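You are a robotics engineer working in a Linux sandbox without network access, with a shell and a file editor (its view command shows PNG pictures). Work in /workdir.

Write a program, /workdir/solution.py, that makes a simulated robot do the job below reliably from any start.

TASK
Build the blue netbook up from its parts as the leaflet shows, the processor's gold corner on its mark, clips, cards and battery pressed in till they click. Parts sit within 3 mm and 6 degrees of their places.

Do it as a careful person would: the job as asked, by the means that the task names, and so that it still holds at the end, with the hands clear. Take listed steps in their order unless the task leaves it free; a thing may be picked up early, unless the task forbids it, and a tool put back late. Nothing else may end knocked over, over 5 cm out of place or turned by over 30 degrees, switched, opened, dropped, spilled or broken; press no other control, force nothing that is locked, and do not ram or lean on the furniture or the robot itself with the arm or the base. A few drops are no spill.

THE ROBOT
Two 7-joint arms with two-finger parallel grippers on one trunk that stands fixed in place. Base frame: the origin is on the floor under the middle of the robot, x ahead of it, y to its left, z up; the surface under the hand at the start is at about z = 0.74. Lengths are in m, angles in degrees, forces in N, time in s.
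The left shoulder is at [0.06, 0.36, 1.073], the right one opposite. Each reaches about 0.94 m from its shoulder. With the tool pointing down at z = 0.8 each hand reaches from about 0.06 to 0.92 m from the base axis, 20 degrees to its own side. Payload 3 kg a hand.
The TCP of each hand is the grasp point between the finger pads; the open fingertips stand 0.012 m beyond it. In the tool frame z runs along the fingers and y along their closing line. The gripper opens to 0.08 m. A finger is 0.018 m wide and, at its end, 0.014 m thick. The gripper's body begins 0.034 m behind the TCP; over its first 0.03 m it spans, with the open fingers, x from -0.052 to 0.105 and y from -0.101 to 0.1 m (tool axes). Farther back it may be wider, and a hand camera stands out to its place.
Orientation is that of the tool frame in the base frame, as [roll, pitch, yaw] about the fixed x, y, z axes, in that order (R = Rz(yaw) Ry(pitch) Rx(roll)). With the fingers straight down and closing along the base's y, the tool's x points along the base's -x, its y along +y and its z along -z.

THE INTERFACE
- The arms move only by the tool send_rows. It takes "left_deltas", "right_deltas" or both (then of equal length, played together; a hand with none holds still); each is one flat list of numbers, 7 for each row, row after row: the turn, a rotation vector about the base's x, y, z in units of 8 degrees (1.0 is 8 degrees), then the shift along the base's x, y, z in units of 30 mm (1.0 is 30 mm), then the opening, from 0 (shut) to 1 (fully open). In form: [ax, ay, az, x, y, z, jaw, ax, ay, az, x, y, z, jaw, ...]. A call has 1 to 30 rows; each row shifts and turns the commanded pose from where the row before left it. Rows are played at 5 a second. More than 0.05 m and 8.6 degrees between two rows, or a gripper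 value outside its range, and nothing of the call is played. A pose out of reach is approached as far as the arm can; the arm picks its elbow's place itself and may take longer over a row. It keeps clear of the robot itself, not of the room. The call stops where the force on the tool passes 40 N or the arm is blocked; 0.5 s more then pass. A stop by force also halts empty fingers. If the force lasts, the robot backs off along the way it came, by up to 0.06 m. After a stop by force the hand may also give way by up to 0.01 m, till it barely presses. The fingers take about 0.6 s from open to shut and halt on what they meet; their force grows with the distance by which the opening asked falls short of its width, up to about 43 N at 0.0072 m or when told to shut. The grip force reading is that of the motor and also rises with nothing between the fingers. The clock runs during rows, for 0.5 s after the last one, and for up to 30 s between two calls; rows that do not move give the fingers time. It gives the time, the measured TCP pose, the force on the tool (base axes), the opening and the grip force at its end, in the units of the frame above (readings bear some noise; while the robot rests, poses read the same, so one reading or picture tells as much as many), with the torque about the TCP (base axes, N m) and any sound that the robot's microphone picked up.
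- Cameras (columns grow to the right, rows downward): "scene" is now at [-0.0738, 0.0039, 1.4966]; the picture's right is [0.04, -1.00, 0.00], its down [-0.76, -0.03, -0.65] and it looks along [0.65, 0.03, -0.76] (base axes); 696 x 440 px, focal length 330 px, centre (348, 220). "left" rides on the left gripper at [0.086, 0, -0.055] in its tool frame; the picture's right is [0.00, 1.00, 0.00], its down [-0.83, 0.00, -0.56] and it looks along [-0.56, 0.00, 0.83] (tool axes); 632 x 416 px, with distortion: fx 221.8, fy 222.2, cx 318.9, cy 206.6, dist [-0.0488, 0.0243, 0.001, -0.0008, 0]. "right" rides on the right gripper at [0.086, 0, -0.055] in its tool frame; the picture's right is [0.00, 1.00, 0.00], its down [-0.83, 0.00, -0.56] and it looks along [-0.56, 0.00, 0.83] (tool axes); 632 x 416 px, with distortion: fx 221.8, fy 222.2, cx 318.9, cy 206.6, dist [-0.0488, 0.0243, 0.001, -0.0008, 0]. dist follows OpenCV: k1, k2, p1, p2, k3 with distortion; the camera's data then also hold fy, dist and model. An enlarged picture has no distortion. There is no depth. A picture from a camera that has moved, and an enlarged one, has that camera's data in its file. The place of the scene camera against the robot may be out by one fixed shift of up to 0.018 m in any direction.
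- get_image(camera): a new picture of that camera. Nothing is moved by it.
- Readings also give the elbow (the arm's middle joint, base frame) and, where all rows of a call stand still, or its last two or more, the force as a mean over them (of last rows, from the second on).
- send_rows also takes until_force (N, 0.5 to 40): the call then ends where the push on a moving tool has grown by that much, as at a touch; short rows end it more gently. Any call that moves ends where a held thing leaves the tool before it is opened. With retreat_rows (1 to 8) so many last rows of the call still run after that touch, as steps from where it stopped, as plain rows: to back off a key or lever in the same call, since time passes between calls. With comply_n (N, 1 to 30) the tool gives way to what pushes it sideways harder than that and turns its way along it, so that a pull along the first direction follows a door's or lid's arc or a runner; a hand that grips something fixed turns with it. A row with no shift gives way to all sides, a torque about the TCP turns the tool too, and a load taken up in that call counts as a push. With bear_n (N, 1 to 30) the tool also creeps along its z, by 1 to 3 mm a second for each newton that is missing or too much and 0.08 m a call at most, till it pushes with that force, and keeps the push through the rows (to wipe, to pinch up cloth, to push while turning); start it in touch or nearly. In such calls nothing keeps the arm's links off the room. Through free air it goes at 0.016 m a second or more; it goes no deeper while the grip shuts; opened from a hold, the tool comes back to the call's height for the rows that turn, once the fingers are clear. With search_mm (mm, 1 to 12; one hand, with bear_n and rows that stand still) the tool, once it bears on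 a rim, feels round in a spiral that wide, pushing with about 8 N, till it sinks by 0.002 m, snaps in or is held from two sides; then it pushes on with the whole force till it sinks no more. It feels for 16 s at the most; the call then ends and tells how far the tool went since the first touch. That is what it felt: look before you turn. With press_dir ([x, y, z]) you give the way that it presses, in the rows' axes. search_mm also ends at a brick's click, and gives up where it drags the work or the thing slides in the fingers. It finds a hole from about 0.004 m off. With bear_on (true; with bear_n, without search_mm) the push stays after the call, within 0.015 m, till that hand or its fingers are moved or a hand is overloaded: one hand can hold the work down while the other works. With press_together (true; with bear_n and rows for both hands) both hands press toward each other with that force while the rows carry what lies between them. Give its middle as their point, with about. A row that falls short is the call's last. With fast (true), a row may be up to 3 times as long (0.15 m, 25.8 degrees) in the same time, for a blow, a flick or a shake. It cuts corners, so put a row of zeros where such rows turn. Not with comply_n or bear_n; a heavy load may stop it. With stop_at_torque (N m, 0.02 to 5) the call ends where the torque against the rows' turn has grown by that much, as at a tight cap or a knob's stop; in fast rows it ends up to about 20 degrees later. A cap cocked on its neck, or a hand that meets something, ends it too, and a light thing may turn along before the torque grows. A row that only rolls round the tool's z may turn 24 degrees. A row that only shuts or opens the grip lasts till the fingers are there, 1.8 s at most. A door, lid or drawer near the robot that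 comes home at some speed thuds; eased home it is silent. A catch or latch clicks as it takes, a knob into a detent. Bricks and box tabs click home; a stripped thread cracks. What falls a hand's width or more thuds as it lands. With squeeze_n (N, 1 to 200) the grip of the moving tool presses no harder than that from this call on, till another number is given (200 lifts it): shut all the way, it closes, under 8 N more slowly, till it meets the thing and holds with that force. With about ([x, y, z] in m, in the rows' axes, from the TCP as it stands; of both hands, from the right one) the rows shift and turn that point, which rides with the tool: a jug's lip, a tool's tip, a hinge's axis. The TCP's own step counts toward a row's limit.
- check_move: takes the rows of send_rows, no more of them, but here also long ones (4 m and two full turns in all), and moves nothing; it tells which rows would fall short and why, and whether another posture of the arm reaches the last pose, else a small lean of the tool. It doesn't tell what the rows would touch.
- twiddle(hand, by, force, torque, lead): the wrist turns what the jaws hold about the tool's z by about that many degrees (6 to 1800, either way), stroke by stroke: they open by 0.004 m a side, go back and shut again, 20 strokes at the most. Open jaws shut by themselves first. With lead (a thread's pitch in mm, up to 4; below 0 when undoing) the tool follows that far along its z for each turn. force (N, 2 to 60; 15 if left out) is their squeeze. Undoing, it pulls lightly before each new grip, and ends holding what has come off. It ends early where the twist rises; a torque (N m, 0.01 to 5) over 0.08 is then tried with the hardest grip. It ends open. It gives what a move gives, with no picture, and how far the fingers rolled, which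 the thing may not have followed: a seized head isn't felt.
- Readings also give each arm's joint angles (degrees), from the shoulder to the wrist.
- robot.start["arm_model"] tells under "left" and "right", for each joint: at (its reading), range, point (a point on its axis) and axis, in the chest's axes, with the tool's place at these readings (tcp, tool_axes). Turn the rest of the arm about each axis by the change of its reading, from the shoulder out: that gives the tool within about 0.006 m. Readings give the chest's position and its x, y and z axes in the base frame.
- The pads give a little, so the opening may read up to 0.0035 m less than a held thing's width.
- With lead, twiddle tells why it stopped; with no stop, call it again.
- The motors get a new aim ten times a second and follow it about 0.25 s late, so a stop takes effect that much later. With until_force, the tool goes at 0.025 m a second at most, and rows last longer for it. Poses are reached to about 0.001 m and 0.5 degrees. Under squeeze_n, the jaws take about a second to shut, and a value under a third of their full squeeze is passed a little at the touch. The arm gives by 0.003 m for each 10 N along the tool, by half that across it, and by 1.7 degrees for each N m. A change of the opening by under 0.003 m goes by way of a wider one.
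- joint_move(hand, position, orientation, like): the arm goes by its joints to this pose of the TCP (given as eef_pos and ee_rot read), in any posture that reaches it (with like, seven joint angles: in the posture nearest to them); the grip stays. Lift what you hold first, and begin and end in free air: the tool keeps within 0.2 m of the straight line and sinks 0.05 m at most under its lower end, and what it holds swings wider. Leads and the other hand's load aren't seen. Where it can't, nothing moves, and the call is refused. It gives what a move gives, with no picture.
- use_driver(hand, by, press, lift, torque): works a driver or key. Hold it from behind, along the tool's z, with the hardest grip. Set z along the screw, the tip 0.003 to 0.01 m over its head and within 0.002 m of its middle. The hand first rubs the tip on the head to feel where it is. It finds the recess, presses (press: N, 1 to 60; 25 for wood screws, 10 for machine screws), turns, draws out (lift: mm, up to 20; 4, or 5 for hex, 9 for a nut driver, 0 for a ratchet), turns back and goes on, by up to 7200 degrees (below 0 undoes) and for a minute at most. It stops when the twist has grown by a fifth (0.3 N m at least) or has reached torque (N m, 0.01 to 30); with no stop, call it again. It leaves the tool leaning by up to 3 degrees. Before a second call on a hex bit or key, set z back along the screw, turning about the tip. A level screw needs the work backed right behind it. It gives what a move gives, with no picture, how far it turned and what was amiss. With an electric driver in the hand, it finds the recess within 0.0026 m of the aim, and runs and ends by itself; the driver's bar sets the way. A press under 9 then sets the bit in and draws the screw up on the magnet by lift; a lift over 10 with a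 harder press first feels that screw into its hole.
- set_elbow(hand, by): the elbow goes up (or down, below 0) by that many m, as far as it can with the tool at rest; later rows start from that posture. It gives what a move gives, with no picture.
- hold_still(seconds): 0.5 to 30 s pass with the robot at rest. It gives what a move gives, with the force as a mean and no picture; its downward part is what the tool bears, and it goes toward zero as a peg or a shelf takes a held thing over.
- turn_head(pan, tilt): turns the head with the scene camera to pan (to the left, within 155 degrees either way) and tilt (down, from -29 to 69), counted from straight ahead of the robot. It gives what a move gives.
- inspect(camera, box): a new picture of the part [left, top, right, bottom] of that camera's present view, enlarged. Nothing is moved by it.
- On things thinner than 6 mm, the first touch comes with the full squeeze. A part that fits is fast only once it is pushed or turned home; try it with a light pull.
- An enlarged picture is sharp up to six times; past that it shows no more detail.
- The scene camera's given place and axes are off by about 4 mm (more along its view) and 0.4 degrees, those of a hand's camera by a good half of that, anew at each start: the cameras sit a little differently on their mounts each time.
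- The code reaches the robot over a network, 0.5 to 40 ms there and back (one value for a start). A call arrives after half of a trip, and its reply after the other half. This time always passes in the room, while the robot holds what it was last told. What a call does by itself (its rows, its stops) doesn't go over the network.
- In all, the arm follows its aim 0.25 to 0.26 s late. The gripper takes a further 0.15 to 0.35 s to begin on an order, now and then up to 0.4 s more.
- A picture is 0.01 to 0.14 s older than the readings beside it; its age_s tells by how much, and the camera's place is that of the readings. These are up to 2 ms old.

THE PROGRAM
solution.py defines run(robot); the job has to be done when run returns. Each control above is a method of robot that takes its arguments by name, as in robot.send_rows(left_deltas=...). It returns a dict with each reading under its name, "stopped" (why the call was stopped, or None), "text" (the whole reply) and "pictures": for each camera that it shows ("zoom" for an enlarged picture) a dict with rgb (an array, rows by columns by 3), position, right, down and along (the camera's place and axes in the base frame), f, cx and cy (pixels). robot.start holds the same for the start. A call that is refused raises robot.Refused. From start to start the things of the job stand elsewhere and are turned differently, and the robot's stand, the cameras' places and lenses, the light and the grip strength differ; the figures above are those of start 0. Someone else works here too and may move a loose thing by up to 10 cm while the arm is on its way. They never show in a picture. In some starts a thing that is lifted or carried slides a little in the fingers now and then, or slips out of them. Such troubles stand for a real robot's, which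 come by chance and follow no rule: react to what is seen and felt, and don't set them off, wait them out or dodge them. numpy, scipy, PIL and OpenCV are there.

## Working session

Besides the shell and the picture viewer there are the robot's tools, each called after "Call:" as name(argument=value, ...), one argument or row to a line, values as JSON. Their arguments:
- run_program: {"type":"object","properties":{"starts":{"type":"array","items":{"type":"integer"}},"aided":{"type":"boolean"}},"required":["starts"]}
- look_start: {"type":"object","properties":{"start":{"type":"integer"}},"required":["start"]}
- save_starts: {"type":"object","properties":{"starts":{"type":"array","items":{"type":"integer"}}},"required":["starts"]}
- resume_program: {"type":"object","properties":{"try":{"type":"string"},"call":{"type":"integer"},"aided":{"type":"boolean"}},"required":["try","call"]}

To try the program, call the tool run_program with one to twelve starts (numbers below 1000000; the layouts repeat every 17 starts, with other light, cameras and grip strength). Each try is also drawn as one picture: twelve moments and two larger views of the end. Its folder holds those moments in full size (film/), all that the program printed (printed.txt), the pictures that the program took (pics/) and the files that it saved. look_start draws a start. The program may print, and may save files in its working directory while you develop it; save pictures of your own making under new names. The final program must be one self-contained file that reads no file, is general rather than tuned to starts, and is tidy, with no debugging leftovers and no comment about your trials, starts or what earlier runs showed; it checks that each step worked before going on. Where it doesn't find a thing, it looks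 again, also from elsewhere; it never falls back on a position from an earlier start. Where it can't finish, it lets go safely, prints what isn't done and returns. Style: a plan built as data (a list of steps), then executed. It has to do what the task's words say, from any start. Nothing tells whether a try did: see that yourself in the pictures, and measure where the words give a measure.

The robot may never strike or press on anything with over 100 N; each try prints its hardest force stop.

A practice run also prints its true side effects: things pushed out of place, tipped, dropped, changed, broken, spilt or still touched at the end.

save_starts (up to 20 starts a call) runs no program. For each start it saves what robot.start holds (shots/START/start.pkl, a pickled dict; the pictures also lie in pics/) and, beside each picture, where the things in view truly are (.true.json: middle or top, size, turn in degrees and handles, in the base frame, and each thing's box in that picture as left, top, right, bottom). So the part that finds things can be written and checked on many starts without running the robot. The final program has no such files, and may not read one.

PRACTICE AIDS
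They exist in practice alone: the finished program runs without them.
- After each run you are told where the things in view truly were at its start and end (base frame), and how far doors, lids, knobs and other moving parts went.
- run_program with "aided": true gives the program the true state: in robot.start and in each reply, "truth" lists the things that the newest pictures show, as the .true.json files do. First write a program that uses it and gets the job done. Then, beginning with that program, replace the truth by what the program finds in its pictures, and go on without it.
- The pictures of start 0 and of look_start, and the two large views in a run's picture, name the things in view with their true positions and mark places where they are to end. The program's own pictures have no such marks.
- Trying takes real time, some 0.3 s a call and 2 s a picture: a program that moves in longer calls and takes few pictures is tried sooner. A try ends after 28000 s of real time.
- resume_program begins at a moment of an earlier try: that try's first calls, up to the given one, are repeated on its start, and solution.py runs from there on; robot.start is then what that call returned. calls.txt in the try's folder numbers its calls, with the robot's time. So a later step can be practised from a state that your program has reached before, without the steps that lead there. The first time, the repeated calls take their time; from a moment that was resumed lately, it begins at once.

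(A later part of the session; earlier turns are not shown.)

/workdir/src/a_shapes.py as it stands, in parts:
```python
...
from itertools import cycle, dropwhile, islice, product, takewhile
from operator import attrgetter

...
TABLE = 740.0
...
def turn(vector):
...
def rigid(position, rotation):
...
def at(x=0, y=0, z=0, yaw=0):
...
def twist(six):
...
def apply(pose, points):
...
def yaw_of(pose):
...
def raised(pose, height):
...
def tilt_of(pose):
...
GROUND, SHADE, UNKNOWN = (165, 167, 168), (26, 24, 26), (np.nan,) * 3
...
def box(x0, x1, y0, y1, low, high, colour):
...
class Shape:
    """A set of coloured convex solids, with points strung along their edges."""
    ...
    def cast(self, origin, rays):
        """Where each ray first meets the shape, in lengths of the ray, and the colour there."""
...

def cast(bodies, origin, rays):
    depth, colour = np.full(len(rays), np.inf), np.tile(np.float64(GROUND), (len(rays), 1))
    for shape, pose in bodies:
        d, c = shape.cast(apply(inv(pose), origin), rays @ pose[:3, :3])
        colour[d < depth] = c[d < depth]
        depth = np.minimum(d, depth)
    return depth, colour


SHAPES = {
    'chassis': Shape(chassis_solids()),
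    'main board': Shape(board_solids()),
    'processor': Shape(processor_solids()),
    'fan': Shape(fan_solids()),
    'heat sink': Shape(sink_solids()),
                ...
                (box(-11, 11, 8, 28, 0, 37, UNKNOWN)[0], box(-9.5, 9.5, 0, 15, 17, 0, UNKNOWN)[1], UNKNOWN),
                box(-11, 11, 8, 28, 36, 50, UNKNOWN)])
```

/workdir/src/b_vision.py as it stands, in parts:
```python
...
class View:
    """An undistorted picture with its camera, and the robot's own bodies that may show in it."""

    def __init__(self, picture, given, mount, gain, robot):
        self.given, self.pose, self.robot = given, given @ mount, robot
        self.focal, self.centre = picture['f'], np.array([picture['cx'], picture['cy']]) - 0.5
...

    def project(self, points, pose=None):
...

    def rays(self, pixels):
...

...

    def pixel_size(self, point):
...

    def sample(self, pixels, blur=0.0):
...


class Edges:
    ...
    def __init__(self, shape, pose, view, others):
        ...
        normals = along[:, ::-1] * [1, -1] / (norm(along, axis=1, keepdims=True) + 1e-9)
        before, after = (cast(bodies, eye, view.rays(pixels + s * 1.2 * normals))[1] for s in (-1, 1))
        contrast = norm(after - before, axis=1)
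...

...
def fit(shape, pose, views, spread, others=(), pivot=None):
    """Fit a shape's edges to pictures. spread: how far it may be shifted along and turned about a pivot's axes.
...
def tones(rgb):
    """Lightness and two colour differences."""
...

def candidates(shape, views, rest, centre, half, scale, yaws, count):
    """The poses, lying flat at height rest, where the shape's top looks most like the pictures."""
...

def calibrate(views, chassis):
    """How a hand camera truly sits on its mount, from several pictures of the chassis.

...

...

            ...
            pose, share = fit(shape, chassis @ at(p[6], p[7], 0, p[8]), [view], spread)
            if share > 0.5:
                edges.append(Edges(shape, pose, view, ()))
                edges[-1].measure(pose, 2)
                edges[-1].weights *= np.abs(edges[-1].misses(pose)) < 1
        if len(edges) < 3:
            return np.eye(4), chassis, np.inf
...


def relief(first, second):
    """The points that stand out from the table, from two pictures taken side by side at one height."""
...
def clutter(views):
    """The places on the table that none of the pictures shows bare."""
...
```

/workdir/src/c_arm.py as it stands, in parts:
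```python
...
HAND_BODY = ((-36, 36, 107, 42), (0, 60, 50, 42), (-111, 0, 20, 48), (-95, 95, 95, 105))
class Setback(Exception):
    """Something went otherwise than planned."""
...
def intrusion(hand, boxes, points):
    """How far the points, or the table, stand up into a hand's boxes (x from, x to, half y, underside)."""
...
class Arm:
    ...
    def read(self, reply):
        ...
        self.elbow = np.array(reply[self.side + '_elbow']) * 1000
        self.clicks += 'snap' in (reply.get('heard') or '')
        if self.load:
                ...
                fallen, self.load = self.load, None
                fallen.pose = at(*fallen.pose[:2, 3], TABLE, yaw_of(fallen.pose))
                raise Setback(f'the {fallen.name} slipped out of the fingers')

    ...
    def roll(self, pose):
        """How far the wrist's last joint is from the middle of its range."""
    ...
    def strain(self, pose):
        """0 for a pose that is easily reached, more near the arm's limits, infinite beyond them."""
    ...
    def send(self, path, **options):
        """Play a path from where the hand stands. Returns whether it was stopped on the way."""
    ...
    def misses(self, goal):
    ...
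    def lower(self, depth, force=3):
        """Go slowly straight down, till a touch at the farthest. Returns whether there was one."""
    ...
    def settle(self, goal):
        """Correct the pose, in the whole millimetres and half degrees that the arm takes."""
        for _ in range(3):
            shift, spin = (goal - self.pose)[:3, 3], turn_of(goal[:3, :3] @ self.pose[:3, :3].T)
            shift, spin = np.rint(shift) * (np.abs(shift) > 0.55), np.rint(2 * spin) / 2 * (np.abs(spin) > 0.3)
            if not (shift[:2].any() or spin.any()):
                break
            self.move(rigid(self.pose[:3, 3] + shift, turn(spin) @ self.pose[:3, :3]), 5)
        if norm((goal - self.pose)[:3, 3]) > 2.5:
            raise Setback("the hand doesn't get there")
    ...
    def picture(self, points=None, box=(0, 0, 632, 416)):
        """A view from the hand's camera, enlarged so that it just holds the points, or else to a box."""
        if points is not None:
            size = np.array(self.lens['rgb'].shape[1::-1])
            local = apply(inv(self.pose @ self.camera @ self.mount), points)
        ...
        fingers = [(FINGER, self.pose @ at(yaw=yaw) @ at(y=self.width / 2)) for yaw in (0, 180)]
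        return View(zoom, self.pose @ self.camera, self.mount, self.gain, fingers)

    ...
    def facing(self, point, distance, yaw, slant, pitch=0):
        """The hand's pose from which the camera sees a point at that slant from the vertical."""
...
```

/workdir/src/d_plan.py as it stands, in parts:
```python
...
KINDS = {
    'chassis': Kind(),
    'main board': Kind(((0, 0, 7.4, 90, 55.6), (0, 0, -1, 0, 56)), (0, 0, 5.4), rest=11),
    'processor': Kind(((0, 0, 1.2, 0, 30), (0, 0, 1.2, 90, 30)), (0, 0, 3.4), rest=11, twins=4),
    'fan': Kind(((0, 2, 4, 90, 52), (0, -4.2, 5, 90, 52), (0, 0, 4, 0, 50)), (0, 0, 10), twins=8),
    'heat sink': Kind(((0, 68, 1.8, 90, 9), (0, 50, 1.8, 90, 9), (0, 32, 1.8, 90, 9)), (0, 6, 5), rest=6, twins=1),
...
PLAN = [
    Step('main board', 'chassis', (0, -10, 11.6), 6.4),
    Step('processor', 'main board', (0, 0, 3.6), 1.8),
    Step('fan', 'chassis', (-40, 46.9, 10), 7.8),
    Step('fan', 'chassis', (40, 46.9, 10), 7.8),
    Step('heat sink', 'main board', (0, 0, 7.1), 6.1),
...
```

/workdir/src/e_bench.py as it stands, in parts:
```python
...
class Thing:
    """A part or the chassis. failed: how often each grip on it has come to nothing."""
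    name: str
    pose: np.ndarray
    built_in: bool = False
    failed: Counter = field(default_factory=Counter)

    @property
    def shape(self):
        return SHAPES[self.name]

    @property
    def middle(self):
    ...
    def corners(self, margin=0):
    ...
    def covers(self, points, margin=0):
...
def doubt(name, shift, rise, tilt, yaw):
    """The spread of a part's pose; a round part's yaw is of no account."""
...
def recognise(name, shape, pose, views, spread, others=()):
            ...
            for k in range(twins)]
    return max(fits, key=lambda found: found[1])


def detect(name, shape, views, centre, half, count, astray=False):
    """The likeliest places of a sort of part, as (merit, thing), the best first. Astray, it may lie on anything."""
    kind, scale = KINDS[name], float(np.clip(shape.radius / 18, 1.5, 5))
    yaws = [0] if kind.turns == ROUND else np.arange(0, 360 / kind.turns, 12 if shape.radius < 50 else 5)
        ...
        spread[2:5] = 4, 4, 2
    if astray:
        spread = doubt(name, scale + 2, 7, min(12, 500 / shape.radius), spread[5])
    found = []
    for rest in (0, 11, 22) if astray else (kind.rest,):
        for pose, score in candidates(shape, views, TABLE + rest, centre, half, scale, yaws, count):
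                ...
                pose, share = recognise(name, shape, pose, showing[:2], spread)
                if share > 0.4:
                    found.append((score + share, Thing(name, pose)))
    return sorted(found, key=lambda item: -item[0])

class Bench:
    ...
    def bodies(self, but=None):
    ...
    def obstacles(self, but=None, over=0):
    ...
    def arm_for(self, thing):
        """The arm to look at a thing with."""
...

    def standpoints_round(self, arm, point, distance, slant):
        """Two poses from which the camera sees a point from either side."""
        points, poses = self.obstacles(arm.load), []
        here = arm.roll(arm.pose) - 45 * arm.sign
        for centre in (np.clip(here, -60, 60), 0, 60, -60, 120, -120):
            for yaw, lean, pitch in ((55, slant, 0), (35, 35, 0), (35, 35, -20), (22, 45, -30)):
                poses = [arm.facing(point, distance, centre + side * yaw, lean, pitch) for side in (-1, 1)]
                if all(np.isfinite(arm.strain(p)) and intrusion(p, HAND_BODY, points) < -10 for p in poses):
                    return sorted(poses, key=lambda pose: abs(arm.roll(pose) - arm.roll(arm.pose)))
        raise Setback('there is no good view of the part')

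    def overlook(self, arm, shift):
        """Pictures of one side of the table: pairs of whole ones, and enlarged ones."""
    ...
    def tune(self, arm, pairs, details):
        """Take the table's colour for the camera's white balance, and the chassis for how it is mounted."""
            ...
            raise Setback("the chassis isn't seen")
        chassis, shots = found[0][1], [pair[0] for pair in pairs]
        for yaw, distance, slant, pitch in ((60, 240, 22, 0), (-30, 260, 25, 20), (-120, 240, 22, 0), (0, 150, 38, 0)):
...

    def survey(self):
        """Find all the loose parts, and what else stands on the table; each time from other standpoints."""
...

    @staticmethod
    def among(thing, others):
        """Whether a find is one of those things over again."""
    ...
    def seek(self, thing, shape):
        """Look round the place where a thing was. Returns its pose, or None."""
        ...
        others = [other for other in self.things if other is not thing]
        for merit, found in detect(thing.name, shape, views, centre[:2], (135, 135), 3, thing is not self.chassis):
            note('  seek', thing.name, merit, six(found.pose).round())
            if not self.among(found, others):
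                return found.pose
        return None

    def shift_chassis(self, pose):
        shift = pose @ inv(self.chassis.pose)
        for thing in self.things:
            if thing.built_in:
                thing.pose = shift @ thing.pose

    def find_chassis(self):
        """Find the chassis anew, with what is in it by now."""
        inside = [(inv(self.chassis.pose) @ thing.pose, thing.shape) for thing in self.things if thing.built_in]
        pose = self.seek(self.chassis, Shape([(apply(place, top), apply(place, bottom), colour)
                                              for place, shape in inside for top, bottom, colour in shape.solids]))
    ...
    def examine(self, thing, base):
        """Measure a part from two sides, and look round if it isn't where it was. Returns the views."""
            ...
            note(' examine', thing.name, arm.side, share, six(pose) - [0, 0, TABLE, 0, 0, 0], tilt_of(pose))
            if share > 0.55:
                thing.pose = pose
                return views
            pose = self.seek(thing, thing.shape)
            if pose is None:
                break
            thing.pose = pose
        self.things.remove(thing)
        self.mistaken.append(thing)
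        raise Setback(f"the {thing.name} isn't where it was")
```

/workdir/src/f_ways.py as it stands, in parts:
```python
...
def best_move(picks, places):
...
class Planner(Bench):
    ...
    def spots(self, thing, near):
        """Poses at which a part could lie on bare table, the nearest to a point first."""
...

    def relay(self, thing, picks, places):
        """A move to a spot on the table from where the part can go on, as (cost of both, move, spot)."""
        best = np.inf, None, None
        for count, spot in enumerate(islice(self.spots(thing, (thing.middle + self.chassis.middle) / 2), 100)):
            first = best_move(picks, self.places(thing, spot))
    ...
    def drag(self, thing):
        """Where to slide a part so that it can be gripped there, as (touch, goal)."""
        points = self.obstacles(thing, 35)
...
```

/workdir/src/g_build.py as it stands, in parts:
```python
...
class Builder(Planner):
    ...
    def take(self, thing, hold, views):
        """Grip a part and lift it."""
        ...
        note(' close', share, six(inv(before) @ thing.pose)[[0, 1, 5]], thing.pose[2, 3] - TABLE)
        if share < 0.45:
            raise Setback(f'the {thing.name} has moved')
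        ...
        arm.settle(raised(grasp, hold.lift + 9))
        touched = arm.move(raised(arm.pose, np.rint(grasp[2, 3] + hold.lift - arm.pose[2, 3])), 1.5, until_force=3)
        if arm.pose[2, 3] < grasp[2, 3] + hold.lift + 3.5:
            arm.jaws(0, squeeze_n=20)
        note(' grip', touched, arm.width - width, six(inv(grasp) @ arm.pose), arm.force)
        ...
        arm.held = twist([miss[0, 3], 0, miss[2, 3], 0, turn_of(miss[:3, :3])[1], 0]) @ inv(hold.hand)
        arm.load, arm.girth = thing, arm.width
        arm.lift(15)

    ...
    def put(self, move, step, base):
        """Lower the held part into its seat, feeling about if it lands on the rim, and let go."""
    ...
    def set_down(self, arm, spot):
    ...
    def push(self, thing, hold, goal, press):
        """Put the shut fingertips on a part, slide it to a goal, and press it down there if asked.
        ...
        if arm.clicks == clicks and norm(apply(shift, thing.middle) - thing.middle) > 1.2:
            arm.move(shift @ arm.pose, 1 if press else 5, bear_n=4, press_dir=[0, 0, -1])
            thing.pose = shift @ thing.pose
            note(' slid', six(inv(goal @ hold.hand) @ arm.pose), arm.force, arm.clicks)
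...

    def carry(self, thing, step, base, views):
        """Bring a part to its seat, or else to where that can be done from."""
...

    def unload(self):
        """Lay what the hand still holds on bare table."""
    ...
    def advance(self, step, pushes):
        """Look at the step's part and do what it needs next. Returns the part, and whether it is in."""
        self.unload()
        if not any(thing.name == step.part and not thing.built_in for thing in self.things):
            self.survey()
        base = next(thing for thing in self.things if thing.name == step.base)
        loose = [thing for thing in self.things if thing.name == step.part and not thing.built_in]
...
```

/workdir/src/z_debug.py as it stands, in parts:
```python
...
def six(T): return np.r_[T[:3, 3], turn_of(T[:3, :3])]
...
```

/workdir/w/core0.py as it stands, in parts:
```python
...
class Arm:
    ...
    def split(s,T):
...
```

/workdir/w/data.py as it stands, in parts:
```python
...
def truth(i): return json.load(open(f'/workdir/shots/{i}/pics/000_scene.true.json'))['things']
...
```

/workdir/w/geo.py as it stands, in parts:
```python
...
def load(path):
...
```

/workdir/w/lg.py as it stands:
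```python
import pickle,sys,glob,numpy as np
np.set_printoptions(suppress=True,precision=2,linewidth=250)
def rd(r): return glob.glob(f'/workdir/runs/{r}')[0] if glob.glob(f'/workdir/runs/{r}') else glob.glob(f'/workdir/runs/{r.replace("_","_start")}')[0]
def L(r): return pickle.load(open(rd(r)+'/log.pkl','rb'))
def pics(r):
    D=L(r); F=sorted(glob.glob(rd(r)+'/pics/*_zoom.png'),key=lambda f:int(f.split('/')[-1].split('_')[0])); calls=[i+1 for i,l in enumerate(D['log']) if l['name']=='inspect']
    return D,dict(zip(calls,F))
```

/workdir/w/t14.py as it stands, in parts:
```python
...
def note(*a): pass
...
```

```bash
cd /workdir/w; export OMP_NUM_THREADS=1; cat > t21.py <<'E'
from t19 import *
import json
for r,side in (('012_10','right'),('012_6','right'),('012_14','right'),('012_0','right'),('012_3','right')):
    G=groups(r,side); m0=inv(G[0][2][0].view.given)@G[0][2][0].view.pose; D,F=pics(r)
    for n,P,es in G:
        for e in es:
            j=json.load(open(F[e.view.call][:-4]+'.json')); u,_,w=np.linalg.svd(np.stack([j[a] for a in ('right','down','along')],1)); e.own=rigid(np.array(j['position'])*1000,u@w)
    for own in (0,.5,1):
      def res(p):
        m=m0@twist(p[:6]); o=[]
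        for i,(n,P,es) in enumerate(G):
            for e in es: o.append(e.k*e.weights*e.misses(P@twist(p[6+6*i:12+6*i]),e.g@m))
        return np.concatenate(o+[p[:3]*.02,p[3:6]*.3,p[6:]*.01])
      for n,P,es in G:
        for e in es: e.g=e.view.given@twist(own*six(inv(e.view.given)@e.own))
      s=least_squares(res,np.zeros(6+6*len(G)),method='lm')
      print(r,own,'%.1f'%s.cost,s.x[:6],np.array([(P@twist(s.x[6+6*i:12+6*i]))[2,3]-740 for i,(n,P,es) in enumerate(G)]).round(1))
E
python3 t21.py
```

```text
012_10 0 28.2 [ 1.27 -1.24  1.49  0.17 -0.27  0.02] [ 8.5  8.9  7.7  8.3  9.1  8.8  8.5  8.2  9.7 -1.3 -1.9]
012_10 0.5 26.1 [ 1.69 -1.5   2.13  0.17 -0.45  0.15] [ 7.9  8.1  7.1  7.7  8.5  8.2  7.8  7.5  9.  -2.  -2.5]
012_10 1 26.7 [ 2.12 -1.75  2.76  0.17 -0.63  0.29] [ 7.4  7.3  6.5  7.1  7.9  7.6  7.2  6.9  8.4 -2.6 -3.1]
012_6 0 9.5 [-0.24  0.51 -0.13  0.05 -0.    0.32] [ 0.2 11.5 11.3 11.4 11.4 11.6  0.6  0.4  0.4]
012_6 0.5 9.3 [-0.34  0.12  0.14  0.06 -0.07  0.23] [-0.2 10.9 10.7 10.9 10.8 11.1 -0.  -0.  -0.3]
012_6 1 12.3 [-0.44 -0.29  0.42  0.07 -0.14  0.14] [-0.5 10.2 10.  10.3 10.2 10.6 -0.7 -0.5 -1. ]
012_14 0 7.5 [ 0.52 -0.39  0.82 -0.02 -0.17  0.12] [10.1 10.   9.6  6.5 -1.2 10.1 10.2 10.  10.2 -1.2 -1.1 -1. ]
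012_14 0.5 7.0 [ 0.56 -0.18  0.54 -0.08 -0.17  0.14] [10.4 10.4 10.   6.8 -0.9 10.4 10.5 10.5 10.5 -0.8 -0.8 -0.8]
012_14 1 9.5 [ 0.59  0.03  0.24 -0.14 -0.15  0.16] [10.7 10.8 10.4  7.  -0.5 10.6 10.9 10.9 10.9 -0.4 -0.5 -0.5]
012_0 0 5.3 [ 0.21 -0.05 -0.15 -0.17  0.   -0.14] [11.2 11.7  0.9  0.5  0.4  0.6  0.4  0.5  0.5  0.1  0.6  0.6]
012_0 0.5 5.1 [ 0.07  0.03  0.25 -0.08  0.06 -0.2 ] [10.8 11.3  0.4 -0.   0.2  0.2  0.2  0.3  0.1 -0.3  0.1  0.1]
012_0 1 7.4 [-0.04  0.12  0.64  0.02  0.11 -0.25] [10.4 10.9 -0.  -0.5  0.1 -0.2  0.1  0.  -0.4 -0.7 -0.4 -0.4]
012_3 0 6.8 [-0.28  0.22 -0.75 -0.09  0.06 -0.01] [ 9.1 12.2 11.9 11.9 11.8 11.6 11.8  0.9]
012_3 0.5 6.2 [-0.34  1.48 -2.58 -0.08  0.07 -0.05] [11.2 14.3 13.9 14.1 14.  13.9 14.1  3. ]
012_3 1 9.0 [-0.39  2.99 -4.78 -0.08  0.08 -0.08] [13.7 16.9 16.4 16.8 16.6 16.6 16.9  5.5]
```

```bash
cd /workdir/w; export OMP_NUM_THREADS=1; cat > t21.py <<'E'
from t19 import *
import json
for r,side in (('012_10','right'),('012_6','right'),('012_14','right')):
    G=groups(r,side); m0=inv(G[0][2][0].view.given)@G[0][2][0].view.pose; D,F=pics(r)
    for n,P,es in G:
        for e in es:
            c=e.view.call
            while D['log'][c-1]['name']=='inspect': c-=1
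            l=D['log'][c-1]; e.row=np.reshape(l['args'][side+'_deltas'],(-1,7))[-1]; e.tcp=np.array(l['reply'][side+'_eef_pos'])*1000
    def given(e,tau): return at(*(e.tcp-tau[0]*e.row[3:6]*30))@rigid((0,0,0),turn(-tau[1]*e.row[:3]*8))@at(*-e.tcp)@e.view.given
    for free in (0,1):
      def res(p):
        m=m0@twist(p[:6]*free); o=[]
        for i,(n,P,es) in enumerate(G):
            for e in es: o.append(e.k*e.weights*e.misses(P@twist(p[8+6*i:14+6*i]),given(e,p[6:8]/100)@m))
        return np.concatenate(o+[p[:3]*.02,p[3:6]*.3,p[6:]*.01])
      s=least_squares(res,np.zeros(8+6*len(G)),method='lm')
      print(r,'%.1f'%s.cost,s.x[:8],np.array([(P@twist(s.x[8+6*i:14+6*i]))[2,3]-740 for i,(n,P,es) in enumerate(G)]).round(1))
E
python3 t21.py
```

```text
012_10 62.8 [ 0.    0.    0.    0.    0.    0.   -1.08 -1.12] [10.1 11.7 10.7 11.3 12.5 11.7 11.8 10.9 11.9  1.8  0.7]
012_10 25.2 [ 1.18 -0.94  1.52  0.25 -0.25  0.11 -1.08 -0.75] [ 8.2  8.8  7.8  8.3  9.4  8.9  8.7  8.4  9.5 -1.1 -2.1]
012_6 14.0 [ 0.    0.    0.    0.    0.    0.    0.55 -1.16] [-0.2 10.8 11.1 10.8 10.6 10.9 -0.2 -0.2 -0.4]
012_6 9.3 [-0.16  0.65 -0.33  0.05 -0.04  0.35 -0.08 -1.56] [ 0.5 11.7 11.6 11.7 11.6 11.8  0.9  0.6  0.6]
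012_14 8.8 [ 0.    0.    0.    0.    0.    0.    0.02 -0.2 ] [10.7 10.6 10.3  7.1 -0.7 10.7 10.8 10.6 10.8 -0.6 -0.5 -0.5]
012_14 7.3 [ 0.49 -0.51  0.92 -0.04 -0.16  0.08  0.21 -0.75] [10.   9.9  9.5  6.5 -1.3 10.  10.   9.9 10.1 -1.3 -1.1 -1.1]
```

```bash
cd /workdir/w; export OMP_NUM_THREADS=1; cat > t22.py <<'E'
from t19 import *
import json
r,side=sys.argv[1:3]
G=groups(r,side); D,F=pics(r); T=truth(int(r.split('_')[1]))
for n,P,es in G:
    c=apply(P,SHAPES[n].middle); t=min(T,key=lambda t:norm(np.array(t['centre'])*1000-c)); tc=np.array(t['centre'])*1000
    z=740+(11 if P[2,3]>746 else 0); P0=at(*P[:2,3],z,yaw_of(P)); row=[]
    for e in es:
        s=least_squares(lambda p:np.r_[e.k*e.weights*e.misses(at(p[0],p[1])@P0@at(yaw=p[2])),p*.01],np.zeros(3),method='lm')
        v=e.view.pose[:3,3]-c; u=v[:2]/norm(v[:2]); d=s.x[:2]+c[:2]-tc[:2]
        row.append('az%4.0f %s tow %5.2f side %5.2f c%.1f'%(np.degrees(np.arctan2(u[1],u[0])),d,d@u,d@[-u[1],u[0]],s.cost))
    print(n[:6],' | '.join(row))
E
python3 t22.py 012_10 right;  python3 t22.py 012_14 right | head -6
```

```text
main b az-128 [ 0.56 -0.24] tow -0.16 side  0.59 c1.0 | az 163 [ 0.74 -0.24] tow -0.78 side  0.01 c0.9 | az 177 [-0.18 -0.75] tow  0.13 side  0.76 c1.4
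proces az -59 [-0.38  2.67] tow -2.47 side  1.07 c0.2 | az-168 [0.36 0.29] tow -0.41 side -0.21 c0.1 | az -85 [-0.14  1.03] tow -1.04 side -0.06 c0.1
memory az  99 [-0.5   0.07] tow  0.14 side  0.48 c0.2 | az-151 [ 0.1  -0.36] tow  0.09 side  0.36 c0.8 | az -85 [1.08 0.49] tow -0.39 side  1.12 c0.2
memory az -69 [0.18 0.34] tow -0.25 side  0.29 c0.3 | az-179 [ 0.22 -0.03] tow -0.22 side  0.03 c0.6 | az  92 [-0.7  -0.41] tow -0.39 side  0.71 c0.2
wirele az  90 [-0.02  0.06] tow  0.06 side  0.02 c0.2 | az-157 [1.32 0.11] tow -1.26 side  0.42 c0.1 | az  93 [-0.07 -0.86] tow -0.86 side  0.12 c0.1
wirele az  80 [-5.51 -1.54] tow -2.48 side  5.16 c0.1 | az 150 [-4.81 -1.54] tow  3.40 side  3.73 c0.2 | az -88 [-4.62 -0.37] tow  0.20 side -4.63 c0.1
storag az  98 [-0.16 -0.82] tow -0.79 side  0.27 c0.2 | az-150 [ 0.49 -0.78] tow -0.04 side  0.92 c0.2 | az -87 [0.83 0.39] tow -0.35 side  0.85 c0.1
clock  az  92 [ 0.37 -0.42] tow -0.44 side -0.35 c1.2 | az-156 [0.35 0.1 ] tow -0.36 side  0.05 c0.3 | az 105 [-0.23  0.17] tow  0.23 side  0.18 c3.8
USB bo az-117 [0.79 0.57] tow -0.86 side  0.45 c0.2 | az 130 [ 0.17 -1.43] tow -1.21 side  0.80 c0.1 | az-179 [ 1.   -0.58] tow -0.99 side  0.59 c0.1
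speake az 135 [ 0.02 -0.94] tow -0.68 side  0.64 c0.1 | az-117 [0.81 0.72] tow -1.00 side  0.40 c0.1 | az-172 [1.41 0.31] tow -1.44 side -0.11 c0.2
speake az-108 [1.1  2.04] tow -2.28 side  0.40 c0.3 | az 140 [ 0.54 -0.06] tow -0.45 side -0.30 c0.1 | az-144 [0.65 0.27] tow -0.69 side  0.17 c0.1
proces az -82 [ 0.66 -0.11] tow  0.19 side  0.64 c0.2 | az 166 [0.51 0.  ] tow -0.49 side -0.12 c0.2 | az  92 [0.26 0.22] tow  0.21 side -0.27 c0.1
memory az -53 [0.24 0.28] tow -0.08 side  0.36 c0.3 | az-164 [-0.21  0.18] tow  0.16 side -0.23 c0.1 | az  93 [0.11 0.46] tow  0.45 side -0.13 c0.1
memory az 117 [0.44 0.57] tow  0.30 side -0.65 c0.2 | az-132 [ 0.09 -0.25] tow  0.12 side  0.24 c0.2 | az  93 [0.29 0.78] tow  0.76 side -0.34 c0.1
memory az 132 [-30.92  47.77] tow 56.12 side -9.40 c48.6 | az-118 [-29.56  46.69] tow -27.46 side -47.95 c9.9 | az -88 [-28.7   42.61] tow -43.37 side -27.54 c128.6
memory az -30 [-86.98 130.08] tow -140.19 side 69.50 c0.2 | az-139 [-87.55 129.87] tow -19.21 side -155.44 c0.1 | az -89 [-87.27 129.62] tow -130.55 side -85.87 c0.1
wirele az 106 [-0.06 -0.3 ] tow -0.27 side  0.14 c0.2 | az-144 [-0.14 -0.59] tow  0.46 side  0.40 c0.1 | az  93 [-0.04 -0.36] tow -0.36 side  0.06 c0.1
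```

```bash
cd /workdir/w; export OMP_NUM_THREADS=1; grep -n -E "examine (processor|speaker) right" ../runs/012_start10/notes.txt | tr -s ' ' | head -4; python3 - <<'E'
from lg import *
D=L('012_10')
for f in D['fits']:
    if f['by']=='take' and len(f['views'])==3 and f['name'] in('processor','speaker'): print(f['name'],[v['call'] for v in f['views']])
E
python3 t20.py 012_10 86 100;python3 t20.py 012_10 555 570
```

```text
34: 74 136 examine processor right 0.63 [ 718.8 -278.65 11.69 -1.27 0.46 -86.24] 1.22
46: 99 168 examine processor right 0.69 [566.06 -98.72 15.9 -0.38 0.06 -6.65] 0.38
239: 516 775 examine speaker right 0.75 [758.27 -77.04 1.91 0.33 0.61 8.26] 0.69
250: 542 806 examine speaker right 0.84 [ 455.39 -140.98 10.07 0.31 0.18 -6.29] 0.36
processor [72, 74, 77]
speaker [514, 516, 519]
speaker [544, 546, 549]
86 r [ 0.4  -0.23  0.2 ] [-0.04 -0.1  -0.03] last row [0 0 0] [0 0 0] 0.088
88 r [ 0.4  -0.33  0.3 ] [-0.04 -0.11 -0.08] last row [-0. -0. -5.] [-0.  -0.1  0. ] 0.089
89 r [ 0.4  -0.33  0.3 ] [-0.04 -0.11 -0.08] last row [0 0 0] [0 0 0] 0.085
95 r [ 0.27 -0.18  0.55] [-0.07 -0.12 -0.03] last row [-2.  2.  9.] [ 0.  -0.  -6.1] 0.099
96 r [ 0.37 -0.18  0.65] [-0.08 -0.13 -0.01] last row [0 0 0] [0 0 0] 0.096
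98 r [-0.13 -0.26  0.2 ] [-0.07 -0.02 -0.04] last row [ 1. -0. -0.] [-0.   0.  -7.3] 0.11
99 r [-0.03 -0.26  0.2 ] [-0.08 -0.02  0.  ] last row [0 0 0] [0 0 0] 0.083
560 r [-0.16  0.16 -0.1 ] [ 0.01 -0.04 -0.04] last row [ -1.  -0. -11.] [-0.1 -0.5 -0.4] 0.101
561 r [-0.36  0.16 -0.3 ] [-0.02 -0.03 -0.03] last row [0 0 0] [0 0 0] 0.098
563 r [ 0.2  -0.14  0.31] [-0.01 -0.03 -0.05] last row [-0.  0. -5.] [-0.   0.3  0. ] 0.082
564 r [ 0.3  -0.14  0.21] [-0.01 -0.03 -0.05] last row [0 0 0] [0 0 0] 0.112
```

```bash
cd /workdir/w; export OMP_NUM_THREADS=1; python3 t20.py 012_10 72 77;python3 t20.py 012_10 514 519; python3 cl.py 012_10 69 74 J; python3 cl.py 012_10 511 516 J;  python3 cl.py 012_10 428 432 J; python3 - <<'E'
from lg import *
D=L('012_10')
for c in (71,73,513,429):
    l=D['log'][c-1]; p=next(x for x in D['log'][c-2::-1] if x['name']!='inspect'); d=np.reshape(l['args']['right_deltas'],(-1,7))
    print(c,len(d),'dt',l['reply']['time_s']-p['reply']['time_s'],'miss',(np.array(l['reply']['right_eef_pos'])-p['reply']['right_eef_pos'])*1000-d[:,3:6].sum(0)*30, l['reply']['right_contact_force'])
E
```

```text
72 r [ 0.48 -0.25  0.25] [-0.05 -0.07  0.01] last row [ 26. -32. -13.] [ 0.   0.  -3.2] 0.092
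74 r [0.01 0.16 0.21] [-0.06  0.06 -0.06] last row [ 1. -1.  0.] [-0.  -0.  -7.3] 0.099
77 r [ 0.01 -0.55  0.31] [-0.05 -0.07 -0.09] last row [ 1. -0. -1.] [ 0.2  0.  -0.5] 0.112
514 r [-0.09  0.24  0.05] [ 0.04 -0.08 -0.05] last row [29. -8. -2.] [ 0.  -0.  -7.3] 0.105
516 r [ 0.08 -0.11  0.2 ] [-0.06  0.03 -0.07] last row [-0.  1. -0.] [-0.  -0.   7.3] 0.095
519 r [-0.08 -0.08  0.06] [-0.02 -0.01 -0.05] last row [-2. -0. -8.] [-0.2  0.   0.6] 0.109
69 pic
70 pic
71 r 5 [ 131. -158.  -66.] [  0.   0. -16.] -> [ 711. -269.  846.] [180.   0. -58.] w58.3 J [ -15.   39.   26.  101.  -22.   45. -101.]   
72 pic
73 r 15 [21. -9.  0.] [  -1.   -0. -110.] -> [ 733. -279.  847.] [-180.   -0. -168.] w58.3 J [ 3. 39.  4. 96. -4. 46. -2.]   
74 pic
511 pic
512 pic
513 r 10 [285. -79. -17.] [  0.  -0. -73.] -> [767. -86. 842.] [-180.   -0.  135.] w18.3 J [ 30.  55. -13.  69.  13.  58.  61.]   
514 pic
515 r 15 [-3. 21. -0.] [  0.  -0. 110.] -> [763. -65. 842.] [-180.    1. -115.] w18.3 J [ 18.  55.   7.  68.  -6.  57. -39.]   
516 pic
428 r 3 [ 0.  0. 30.] [0. 0. 0.] -> [676. -32. 806.] [180.   1. 175.] w0.3 J [29. 46. -1. 91.  1. 42. 33.]   
429 r 11 [  49. -323.   33.] [  0.   1. -81.] -> [ 723. -356.  840.] [-180.   -0.   94.] w0.3 J [ 18.  39. -19. 100.  18.  44.  76.]   
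430 pic
431 r 15 [15. 24. -0.] [ -0.  -0. 110.] -> [ 738. -331.  839.] [-180.    0. -156.] w0.3 J [  1.  39.   2.  97.  -2.  44. -20.]   
432 pic
71 5 dt 3.5 miss [-0.87  0.38 -0.41] [-0.1, 0.0, 0.5]
73 15 dt 3.5 miss [ 0.87 -1.32  0.49] [0.4, -0.4, -0.4]
513 10 dt 4.600000000000023 miss [-0.14 -1.22  0.13] [-0.2, -0.4, 0.5]
429 11 dt 2.7000000000000455 miss [-0.8  -0.83  0.24] [-0.7, 0.2, 0.1]
```

```bash
cd /workdir/w; export OMP_NUM_THREADS=1; cp -r ../src ../old/src2; python3 - <<'E'
from ov import *
for r,c,row in (('012_3',469,376.5),('012_14',603,382),('012_10',375,360)):
    D,F=pics(r); f=getfit(D,F,c,'chassis'); v=f['views'][0]; g=v.rgb.mean(-1)[:, 480:600].mean(1); k=330+np.argmax(np.abs(np.diff(g[330:405])))+.5
    H=v.robot[0][1]; o=apply(inv(H),v.pose[:3,3]); d=v.rays(np.array([[540,k]]))[0]@H[:3,:3]
    print(k,o,[(o+d*(z-o[2])/d[2]).round(1) for z in (42,46.3)])
E
```

```text
374.5 [-86.56 -10.68  67.39] [array([ 1.7, 68.8, 42. ]), array([-13.2,  55.3,  46.3])]
382.5 [-84.74 -15.69  67.78] [array([ 1.1, 55.6, 42. ]), array([-13.3,  43.7,  46.3])]
360.5 [-86.65  -9.85  70.04] [array([ 0.4, 70.6, 42. ]), array([-12.9,  58.3,  46.3])]
```

```bash
cd /workdir; python3 - <<'E'
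def sub(f,a,b,n=1):
    p='src/'+f; s=open(p).read(); assert s.count(a)==n,(f,a,s.count(a)); open(p,'w').write(s.replace(a,b))
sub('a_shapes.py','''def cast(bodies, origin, rays):
    depth, colour = np.full(len(rays), np.inf), np.tile(np.float64(GROUND), (len(rays), 1))
    for shape, pose in bodies:
        d, c = shape.cast(apply(inv(pose), origin), rays @ pose[:3, :3])
        colour[d < depth] = c[d < depth]
        depth = np.minimum(d, depth)
    return depth, colour
''','''def cast(bodies, origin, rays, backdrop=()):
    """Where each ray first meets one of the posed shapes, and the colour there, or else that of the backdrop."""
    depth, ways = np.full(len(rays), np.inf), rays / norm(rays, axis=1, keepdims=True)
    colour = cast(backdrop, origin, rays)[1] if backdrop else np.tile(np.float64(GROUND), (len(rays), 1))
    for shape, pose in bodies:
        middle = apply(pose, shape.middle) - origin
        near = np.flatnonzero(middle @ middle - (ways @ middle) ** 2 < norm(shape.high - shape.middle) ** 2)
        d, c = shape.cast(apply(inv(pose), origin), rays[near] @ pose[:3, :3])
        first = d < depth[near]
        depth[near[first]], colour[near[first]] = d[first], c[first]
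    return depth, colour
''')
sub('a_shapes.py','''                box(-11, 11, 8, 28, 36, 50, UNKNOWN)])''','''                box(-11, 11, 8, 28, 36, 50, UNKNOWN)])
PALM = Shape([box(-13.5, 36, -101, 101, 46.3, 110, UNKNOWN)])''')
sub('b_vision.py','''    """An undistorted picture with its camera, and the robot's own bodies that may show in it."""
''','''    """An undistorted picture with its camera.

    robot: the robot's own bodies that may show in it. backdrop: the bodies on which a part that is sought may lie.
    """
''')
sub('b_vision.py','self.given, self.pose, self.robot = given, given @ mount, robot','self.given, self.pose, self.robot, self.backdrop = given, given @ mount, robot, ()')
sub('b_vision.py','(cast(bodies, eye, view.rays(pixels + s * 1.2 * normals))[1] for s in (-1, 1))','(cast(bodies, eye, view.rays(pixels + s * 1.2 * normals), view.backdrop)[1] for s in (-1, 1))')
s=open('src/b_vision.py').read()
a=s.index('def candidates('); b=s.index('def calibrate(')
s=s[:a]+'''def top_view(views, plane, scale):
    """What the pictures show on a level grid of points, and what their backdrop would show there."""
    seen, behind = (np.tile(np.float32(GROUND), plane.shape[:2] + (1,)) for _ in range(2))
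    pixels = [view.project(plane) for view in views]
    margins = np.array([np.minimum(p, np.array(view.rgb.shape[1::-1]) - 1 - p).min(-1) for view, p in zip(views, pixels)])
    for view, p, margin in zip(views, pixels, margins):
        best, eye = (margin > 0) & (margin == margins.max(0)), view.pose[:3, 3]
        if best.any():
            seen[best] = view.sample(p, 0.4 * scale / view.pixel_size(plane[best].mean(0)))[best]
            behind[best] = cast(view.backdrop, eye, plane[best] - eye)[1]
    return tones(seen - GROUND), cv2.GaussianBlur(tones(np.nan_to_num(behind - GROUND)), (0, 0), 0.7)


def candidates(shape, views, rest, centre, half, scale, yaws, count):
    """The poses, lying flat at height rest, where the shape's top best explains what the backdrop doesn't."""
    size = int(shape.radius / scale) + 4
    xs, ys = (np.arange(-h - size * scale, h + size * scale, scale) + c for c, h in zip(centre, half))
    plane = np.stack(np.meshgrid(xs, ys, [rest + shape.high[2] * 0.7]), -1)[:, :, 0]
    seen, behind = top_view(views, plane, scale)
    news = seen - behind
    correlate = partial(cv2.matchTemplate, method=cv2.TM_CCORR)

    fine = (np.arange(3 * (2 * size + 1)) - 3 * size - 1) * scale / 3
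    grid = np.stack(np.meshgrid(fine, fine, [0]), -1).reshape(-1, 3) + shape.middle
    depth, colour = shape.cast(np.array([0, 0, 1e4]), grid - [0, 0, 1e4])
    drawn = np.c_[tones(np.nan_to_num(colour - GROUND)), np.isfinite(depth)]
    drawn = np.float32(drawn).reshape(len(fine), len(fine), 4)
    mixed, square = np.dstack([news, -(behind * news).sum(-1)]), np.dstack([-2 * behind, (behind ** 2).sum(-1)])
    energy, best, best_yaw = (news ** 2).sum(-1), -1.0, 0.0
    for yaw in yaws:
        spin = cv2.getRotationMatrix2D((3 * size + 1,) * 2, -yaw, 1)
        small = cv2.resize(cv2.warpAffine(drawn, spin, drawn.shape[:2]), (2 * size + 1,) * 2,
                           interpolation=cv2.INTER_AREA)
        mask = np.maximum(small[..., 3], 0.6 * cv2.dilate(small[..., 3], np.ones((5, 5))))
        pattern = cv2.GaussianBlur(small, (0, 0), 0.5)
        weighted = pattern * mask[..., None]
        light, own_light, own = correlate(news[..., 0], mask), weighted[..., 0].sum(), (weighted * pattern)[..., :3].sum()
        if behind.any():
            own_light = own_light - correlate(behind[..., 0], weighted[..., 3])
            own = own + correlate(square, weighted * pattern[..., 3:])
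        discount = 0.91 / mask.sum()
        shared = correlate(mixed, weighted) - discount * light * own_light
        score = 2 * shared / (correlate(energy, mask) + own - discount * (light ** 2 + own_light ** 2))
        best, best_yaw = np.maximum(score, best), np.where(score > best, yaw, best_yaw)
    found = []
    for _ in range(count):
        row, column = np.unravel_index(best.argmax(), best.shape)
        pose = at(xs[column + size], ys[row + size], rest, best_yaw[row, column]) @ at(*-shape.middle[:2])
        found.append((pose, best[row, column]))
        cv2.circle(best, (int(column), int(row)), int(min(shape.high[:2] - shape.low[:2]) * 0.8 / scale), -1, -1)
    return found


'''+s[b:]
open('src/b_vision.py','w').write(s)

sub('c_arm.py','''        self.clicks += 'snap' in''','''        self.clicks, self.steady = self.clicks + ('snap' in''')
sub('c_arm.py','''('snap' in (reply.get('heard') or '')
''','''('snap' in (reply.get('heard') or '')), False
''')
sub('c_arm.py','''        if points is not None:
            size =''','''        if not self.steady:
            self.read(self.robot.hold_still(seconds=0.5))
            self.steady = True
        if points is not None:
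            size =''')
sub('c_arm.py','self.mount, self.gain, fingers)','self.mount, self.gain, [(PALM, self.pose), *fingers])')
sub('c_arm.py','''                fallen.pose = at(*fallen.pose[:2, 3], TABLE, yaw_of(fallen.pose))
''','''                fallen.pose, fallen.astray = at(*fallen.pose[:2, 3], TABLE, yaw_of(fallen.pose)), True
''')

sub('e_bench.py','''    """A part or the chassis. failed: how often each grip on it has come to nothing."""
    name: str
    pose: np.ndarray
    built_in: bool = False
''','''    """A part or the chassis.

    merit: how well it showed when it was found. astray: its place is only a guess.
    failed: how often each grip on it has come to nothing.
    """
    name: str
    pose: np.ndarray
    built_in: bool = False
    merit: float = 0
    astray: bool = False
''')
sub('e_bench.py','''def detect(name, shape, views, centre, half, count, astray=False):
    """The likeliest places of a sort of part, as (merit, thing), the best first. Astray, it may lie on anything."""
''','''def detect(name, shape, views, centre, half, count, backdrop=()):
    """The likeliest finds of a sort of part, the best first. With a backdrop, it may lie anyhow on that."""
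''')
sub('e_bench.py','''    if astray:
        spread = doubt(name, scale + 2, 7, min(12, 500 / shape.radius), spread[5])
    found = []
    for rest in (0, 11, 22) if astray else (kind.rest,):''','''    if backdrop:
        spread = doubt(name, scale + 2, 7, min(12, 500 / shape.radius), spread[5])
    for view in views:
        view.backdrop = backdrop
    found = []
    for rest in (0, 11, 22) if backdrop else (kind.rest,):''')
sub('e_bench.py','''                if share > 0.4:
                    found.append((score + share, Thing(name, pose)))
    return sorted(found, key=lambda item: -item[0])''','''                if backdrop and share > 0.25:
                    pose, share = max((pose, share), fit(shape, pose, showing[:2], spread), key=itemgetter(1))
                if share > 0.4:
                    found.append(Thing(name, pose, merit=score + share))
    return sorted(found, key=attrgetter('merit'), reverse=True)''')
sub('a_shapes.py','import attrgetter','import attrgetter, itemgetter')
sub('e_bench.py','key=lambda found: found[1])','key=itemgetter(1))')
sub('e_bench.py','chassis, shots = found[0][1],','chassis, shots = found[0],')
s=open('src/e_bench.py').read()
a=s.index('    def survey(self)'); b=s.index('    @staticmethod')
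s=s[:a]+'''    def survey(self, lost=None):
        """Find the loose parts and what else stands on the table, each time from other standpoints.

        lost: a sort of part that may lie anyhow, and on anything.
        """
        if self.chassis:
            self.find_chassis()
        pairs, views, shift, chassis = [], [], next(self.standpoints), self.chassis
        for arm in self.arms:
            wide, details = self.overlook(arm, shift)
            chassis = self.chassis or self.tune(arm, wide, details)
            pairs, views = pairs + wide, views + details
        found = [thing for thing in self.things if not thing.built_in]
        self.chassis, self.things = chassis, [thing for thing in self.things if thing.built_in] or [chassis]
        wanted = Counter(step.part for step in PLAN) - Counter(thing.name for thing in self.things)
        for name, count in wanted.items():
            found += detect(name, SHAPES[name], views, (640, 0), (330, 540), count + 3,
                            self.bodies() if name == lost else ())
        for thing in sorted(found, key=lambda thing: 0.6 * self.among(thing, self.mistaken) - thing.merit):
            if wanted[thing.name] and not self.among(thing, self.things):
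                wanted[thing.name] -= 1
                self.things.append(thing)
                note('  seen', thing.name, thing.merit, six(thing.pose).round())
        cloud, marks = np.vstack([relief(*pair) for pair in pairs]), clutter([view for pair in pairs for view in pair])
        cloud = cloud[cloud[:, 2] > TABLE + 18]
        for thing in self.things:
            cloud = cloud[~thing.covers(cloud, 10) | (cloud[:, 2] > TABLE + 60)]
            marks = marks if KINDS[thing.name].rest else marks[~thing.covers(marks, 14)]
        cells, counts = np.unique(np.rint(cloud / 5), axis=0, return_counts=True)
        self.cloud, self.marks = cells[counts > 2] * 5, marks

'''+s[b:]
open('src/e_bench.py','w').write(s)
sub('e_bench.py','''        for merit, found in detect(thing.name, shape, views, centre[:2], (135, 135), 3, thing is not self.chassis):
            note('  seek', thing.name, merit, six(found.pose).round())
''','''        for found in detect(thing.name, shape, views, centre[:2], (135, 135), 3,
                            () if thing is self.chassis else self.bodies(thing)):
            note('  seek', thing.name, found.merit, six(found.pose).round())
''')
sub('e_bench.py','''        for _ in range(3):
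            arm, views, wide = self.arm_for(thing), [], []
''','''        for _ in range(3):
            pose = self.seek(thing, thing.shape) if thing.astray else thing.pose
            if pose is None:
                break
            thing.pose, thing.astray = pose, False
            arm, views, wide = self.arm_for(thing), [], []
''')
sub('e_bench.py','''            if share > 0.55:
                thing.pose = pose
                return views
            pose = self.seek(thing, thing.shape)
            if pose is None:
                break
            thing.pose = pose
''','''            if share > 0.5:
                thing.pose = pose
                return views
            thing.astray = True
''')
sub('e_bench.py','''    def standpoints_round(self, arm, point, distance, slant):
        """Two poses from which the camera sees a point from either side."""
        points, poses = self.obstacles(arm.load), []
        here = arm.roll(arm.pose) - 45 * arm.sign
        for centre in (np.clip(here, -60, 60), 0, 60, -60, 120, -120):
            for yaw, lean, pitch in ((55, slant, 0), (35, 35, 0), (35, 35, -20), (22, 45, -30)):
                poses = [arm.facing(point, distance, centre + side * yaw, lean, pitch) for side in (-1, 1)]
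                if all(np.isfinite(arm.strain(p)) and intrusion(p, HAND_BODY, points) < -10 for p in poses):
                    return sorted(poses, key=lambda pose: abs(arm.roll(pose) - arm.roll(arm.pose)))
        raise Setback('there is no good view of the part')
''','''    def hides(self, eye, point):
        """Whether something tall stands between an eye and a point."""
        line, tall = np.linspace(point, eye, 30), self.cloud[self.cloud[:, 2] > point[2] + 25]
        return ((norm(tall[:, None, :2] - line[:, :2], axis=2) < 8) & (tall[:, 2:] > line[:, 2])).any(1).sum() > 3

    def standpoints_round(self, arm, point, distance, slant):
        """Two poses from which the camera sees a point from either side."""
        points, here = self.obstacles(arm.load), np.clip(arm.roll(arm.pose) - 45 * arm.sign, -60, 60)
        angles = (55, slant, 0), (35, 35, 0), (35, 35, -20), (22, 45, -30)
        for choosy, centre, (yaw, lean, pitch) in product((True, False), (here, 0, 60, -60, 120, -120), angles):
            poses = [arm.facing(point, distance, centre + side * yaw, lean, pitch) for side in (-1, 1)]
            if all(np.isfinite(arm.strain(pose)) and intrusion(pose, HAND_BODY, points) < -10
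                   and not (choosy and self.hides((pose @ arm.camera)[:3, 3], point)) for pose in poses):
                return sorted(poses, key=lambda pose: abs(arm.roll(pose) - arm.roll(arm.pose)))
        raise Setback('there is no good view of the part')
''')

sub('f_ways.py','''    def relay(self, thing, picks, places):
        """A move to a spot on the table from where the part can go on, as (cost of both, move, spot)."""
        best = np.inf, None, None
        for count, spot in enumerate(islice(self.spots(thing, (thing.middle + self.chassis.middle) / 2), 100)):''','''    def relay(self, thing, picks, places, near):
        """A move to a spot on the table from where the part can go on, as (cost of both, move, spot)."""
        best = np.inf, None, None
        for count, spot in enumerate(islice(self.spots(thing, near), 100)):''')
sub('f_ways.py','''as (touch, goal)."""''','''as (touch, goal), or None."""''')
sub('f_ways.py','''        self.things.remove(thing)
        raise Setback(f"the {thing.name} can't be got at")''','''        return None

    def hindrance(self, thing):
        """A loose part without which the thing could be gripped or slid, or None."""
        loose = [other for other in self.things if other is not thing and not other.built_in]
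        for other in sorted(loose, key=lambda other: norm(other.corners()[:, :2] - thing.middle[:2], axis=1).min())[:3]:
            self.things.remove(other)
            helps = self.picks(thing, thing.pose) or self.drag(thing)
            self.things.append(other)
            if helps:
                return other
        return None''')

sub('g_build.py','''        touched = arm.move(raised(arm.pose, np.rint(grasp[2, 3] + hold.lift - arm.pose[2, 3])), 1.5, until_force=3)
        if arm.pose[2, 3] < grasp[2, 3] + hold.lift + 3.5:
''','''        for _ in range(2):
            touched = arm.pose[2, 3] > grasp[2, 3] + 0.7 and arm.lower(arm.pose[2, 3] - grasp[2, 3])
            if touched:
                break
        if arm.pose[2, 3] < grasp[2, 3] + hold.lift + 3.5:
''')
sub('g_build.py','''        arm.load, arm.girth = thing, arm.width
''','''        arm.load, arm.girth, hold.lift = thing, arm.width, max(0, -miss[2, 3])
''')
sub('g_build.py','if share < 0.45:','if share < 0.35:')
sub('g_build.py','''            arm.move(shift @ arm.pose, 1 if press else 5, bear_n=4, press_dir=[0, 0, -1])
''','''            arm.send([arm.pose] * 5 + arm.line(arm.pose, shift @ arm.pose, 1 if press else 3),
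                     bear_n=4, press_dir=[0, 0, -1])
''')
s=open('src/g_build.py').read()
a=s.index('    def carry(self'); b=s.index('    def unload(self')
s=s[:a]+'''    def transfer(self, thing, move, spot, views):
        note(' relay', thing.name, move.pick.arm.side, move.cost, move.pick.grip, tilt_of(move.pick.hand), six(spot))
        self.take(thing, move.pick, views)
        self.set_down(move.pick.arm, spot @ move.place.hand @ inv(move.pick.hand))
        thing.failed.clear()

    def free(self, thing):
        """Slide a part that can't be gripped to where it can, or take away what hinders that."""
        slide = self.drag(thing)
        if slide:
            note(' drag', slide[0].arm.side, tilt_of(slide[0].hand), (slide[1] - thing.pose)[:3, 3])
            return self.push(thing, *slide, 0)
        other = self.hindrance(thing)
        if other:
            views, picks = self.examine(other, self.chassis), self.picks(other, other.pose)
            _, move, spot = self.relay(other, picks, picks, np.array([400, other.middle[1] / 2]))
            if move:
                return self.transfer(other, move, spot, views)
        self.survey()
        raise Setback(f"the {thing.name} can't be got at")

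    def carry(self, thing, step, base, views):
        """Bring a part to its seat, or else to where that can be done from."""
        picks, places = self.picks(thing, thing.pose), self.places(thing, base.pose @ at(*step.seat))
        if not places:
            raise Setback(f"the seat of the {thing.name} can't be reached")
        move, first = best_move(picks, places), None
        if picks and (not move or move.cost > min(hold.cost for hold in places.values()) + 6):
            cost, first, spot = self.relay(thing, picks, places, (thing.middle + self.chassis.middle) / 2)
        if first and (not move or cost + 2 < move.cost):
            self.transfer(thing, first, spot, views)
        elif move:
            note(' move', move.pick.arm.side, move.cost, move.pick.grip, tilt_of(move.pick.hand), move.pick.lift, move.place.lift)
            self.take(thing, move.pick, views)
            self.put(move, step, base)
        else:
            self.free(thing)

'''+s[b:]
open('src/g_build.py','w').write(s)
sub('g_build.py','''            self.survey()
        base =''','''            self.survey(self.chassis and step.part)
        base =''')
sub('g_build.py','''"""Look at the step's part and do what it needs next. Returns the part, and whether it is in."""''','''"""Look at the step's part and do what it needs next. Returns whether it is in."""''')
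E
./build.sh; cd w; sed -i 's/\[(FINGER,p) for p in v\[.robot.\]\]/[(FINGER if k>=len(v["robot"])-2 else PALM,p) for k,p in enumerate(v["robot"])]/' ov.py; cat t11.py | head -30
```

```text
1477 solution.py
from dev import *
import pickle
C=pickle.load(open('cal.pkl','rb'))
def cloud(i):
    S=survey(i); out=[]
    for h in 'lr':
        g=gain_of(S[h+'wide450_0'])
        for x in (450,640):
            out.append(relief(*[hv(S[f'{h}wide{x}_{k}'],g,C[i,h],eef=True) for k in (0,1)]))
    return np.vstack(out)
def draw(P,k=.5):
    im=np.zeros((int(800*k),int(1400*k),3),np.uint8); P=P[np.argsort(P[:,2])]
    r=((1100-P[:,0])*k).astype(int); c=((700-P[:,1])*k).astype(int); ok=(r>=0)&(r<im.shape[0])&(c>=0)&(c<im.shape[1])
    h=P[ok,2]-740; col=cv2.applyColorMap(np.uint8(np.clip(np.sqrt(np.clip(h,0,None)/200)*255,0,255))[:,None],cv2.COLORMAP_JET)[:,0,::-1]; col[h<12]=70
    im[r[ok],c[ok]]=col; return im
if __name__=='__main__':
    ims=[]
    for i in map(int,sys.argv[1:]):
        t=time.time(); P=cloud(i); print(len(P),time.time()-t); ims.append(draw(P))
    grid('a',ims,2)
```

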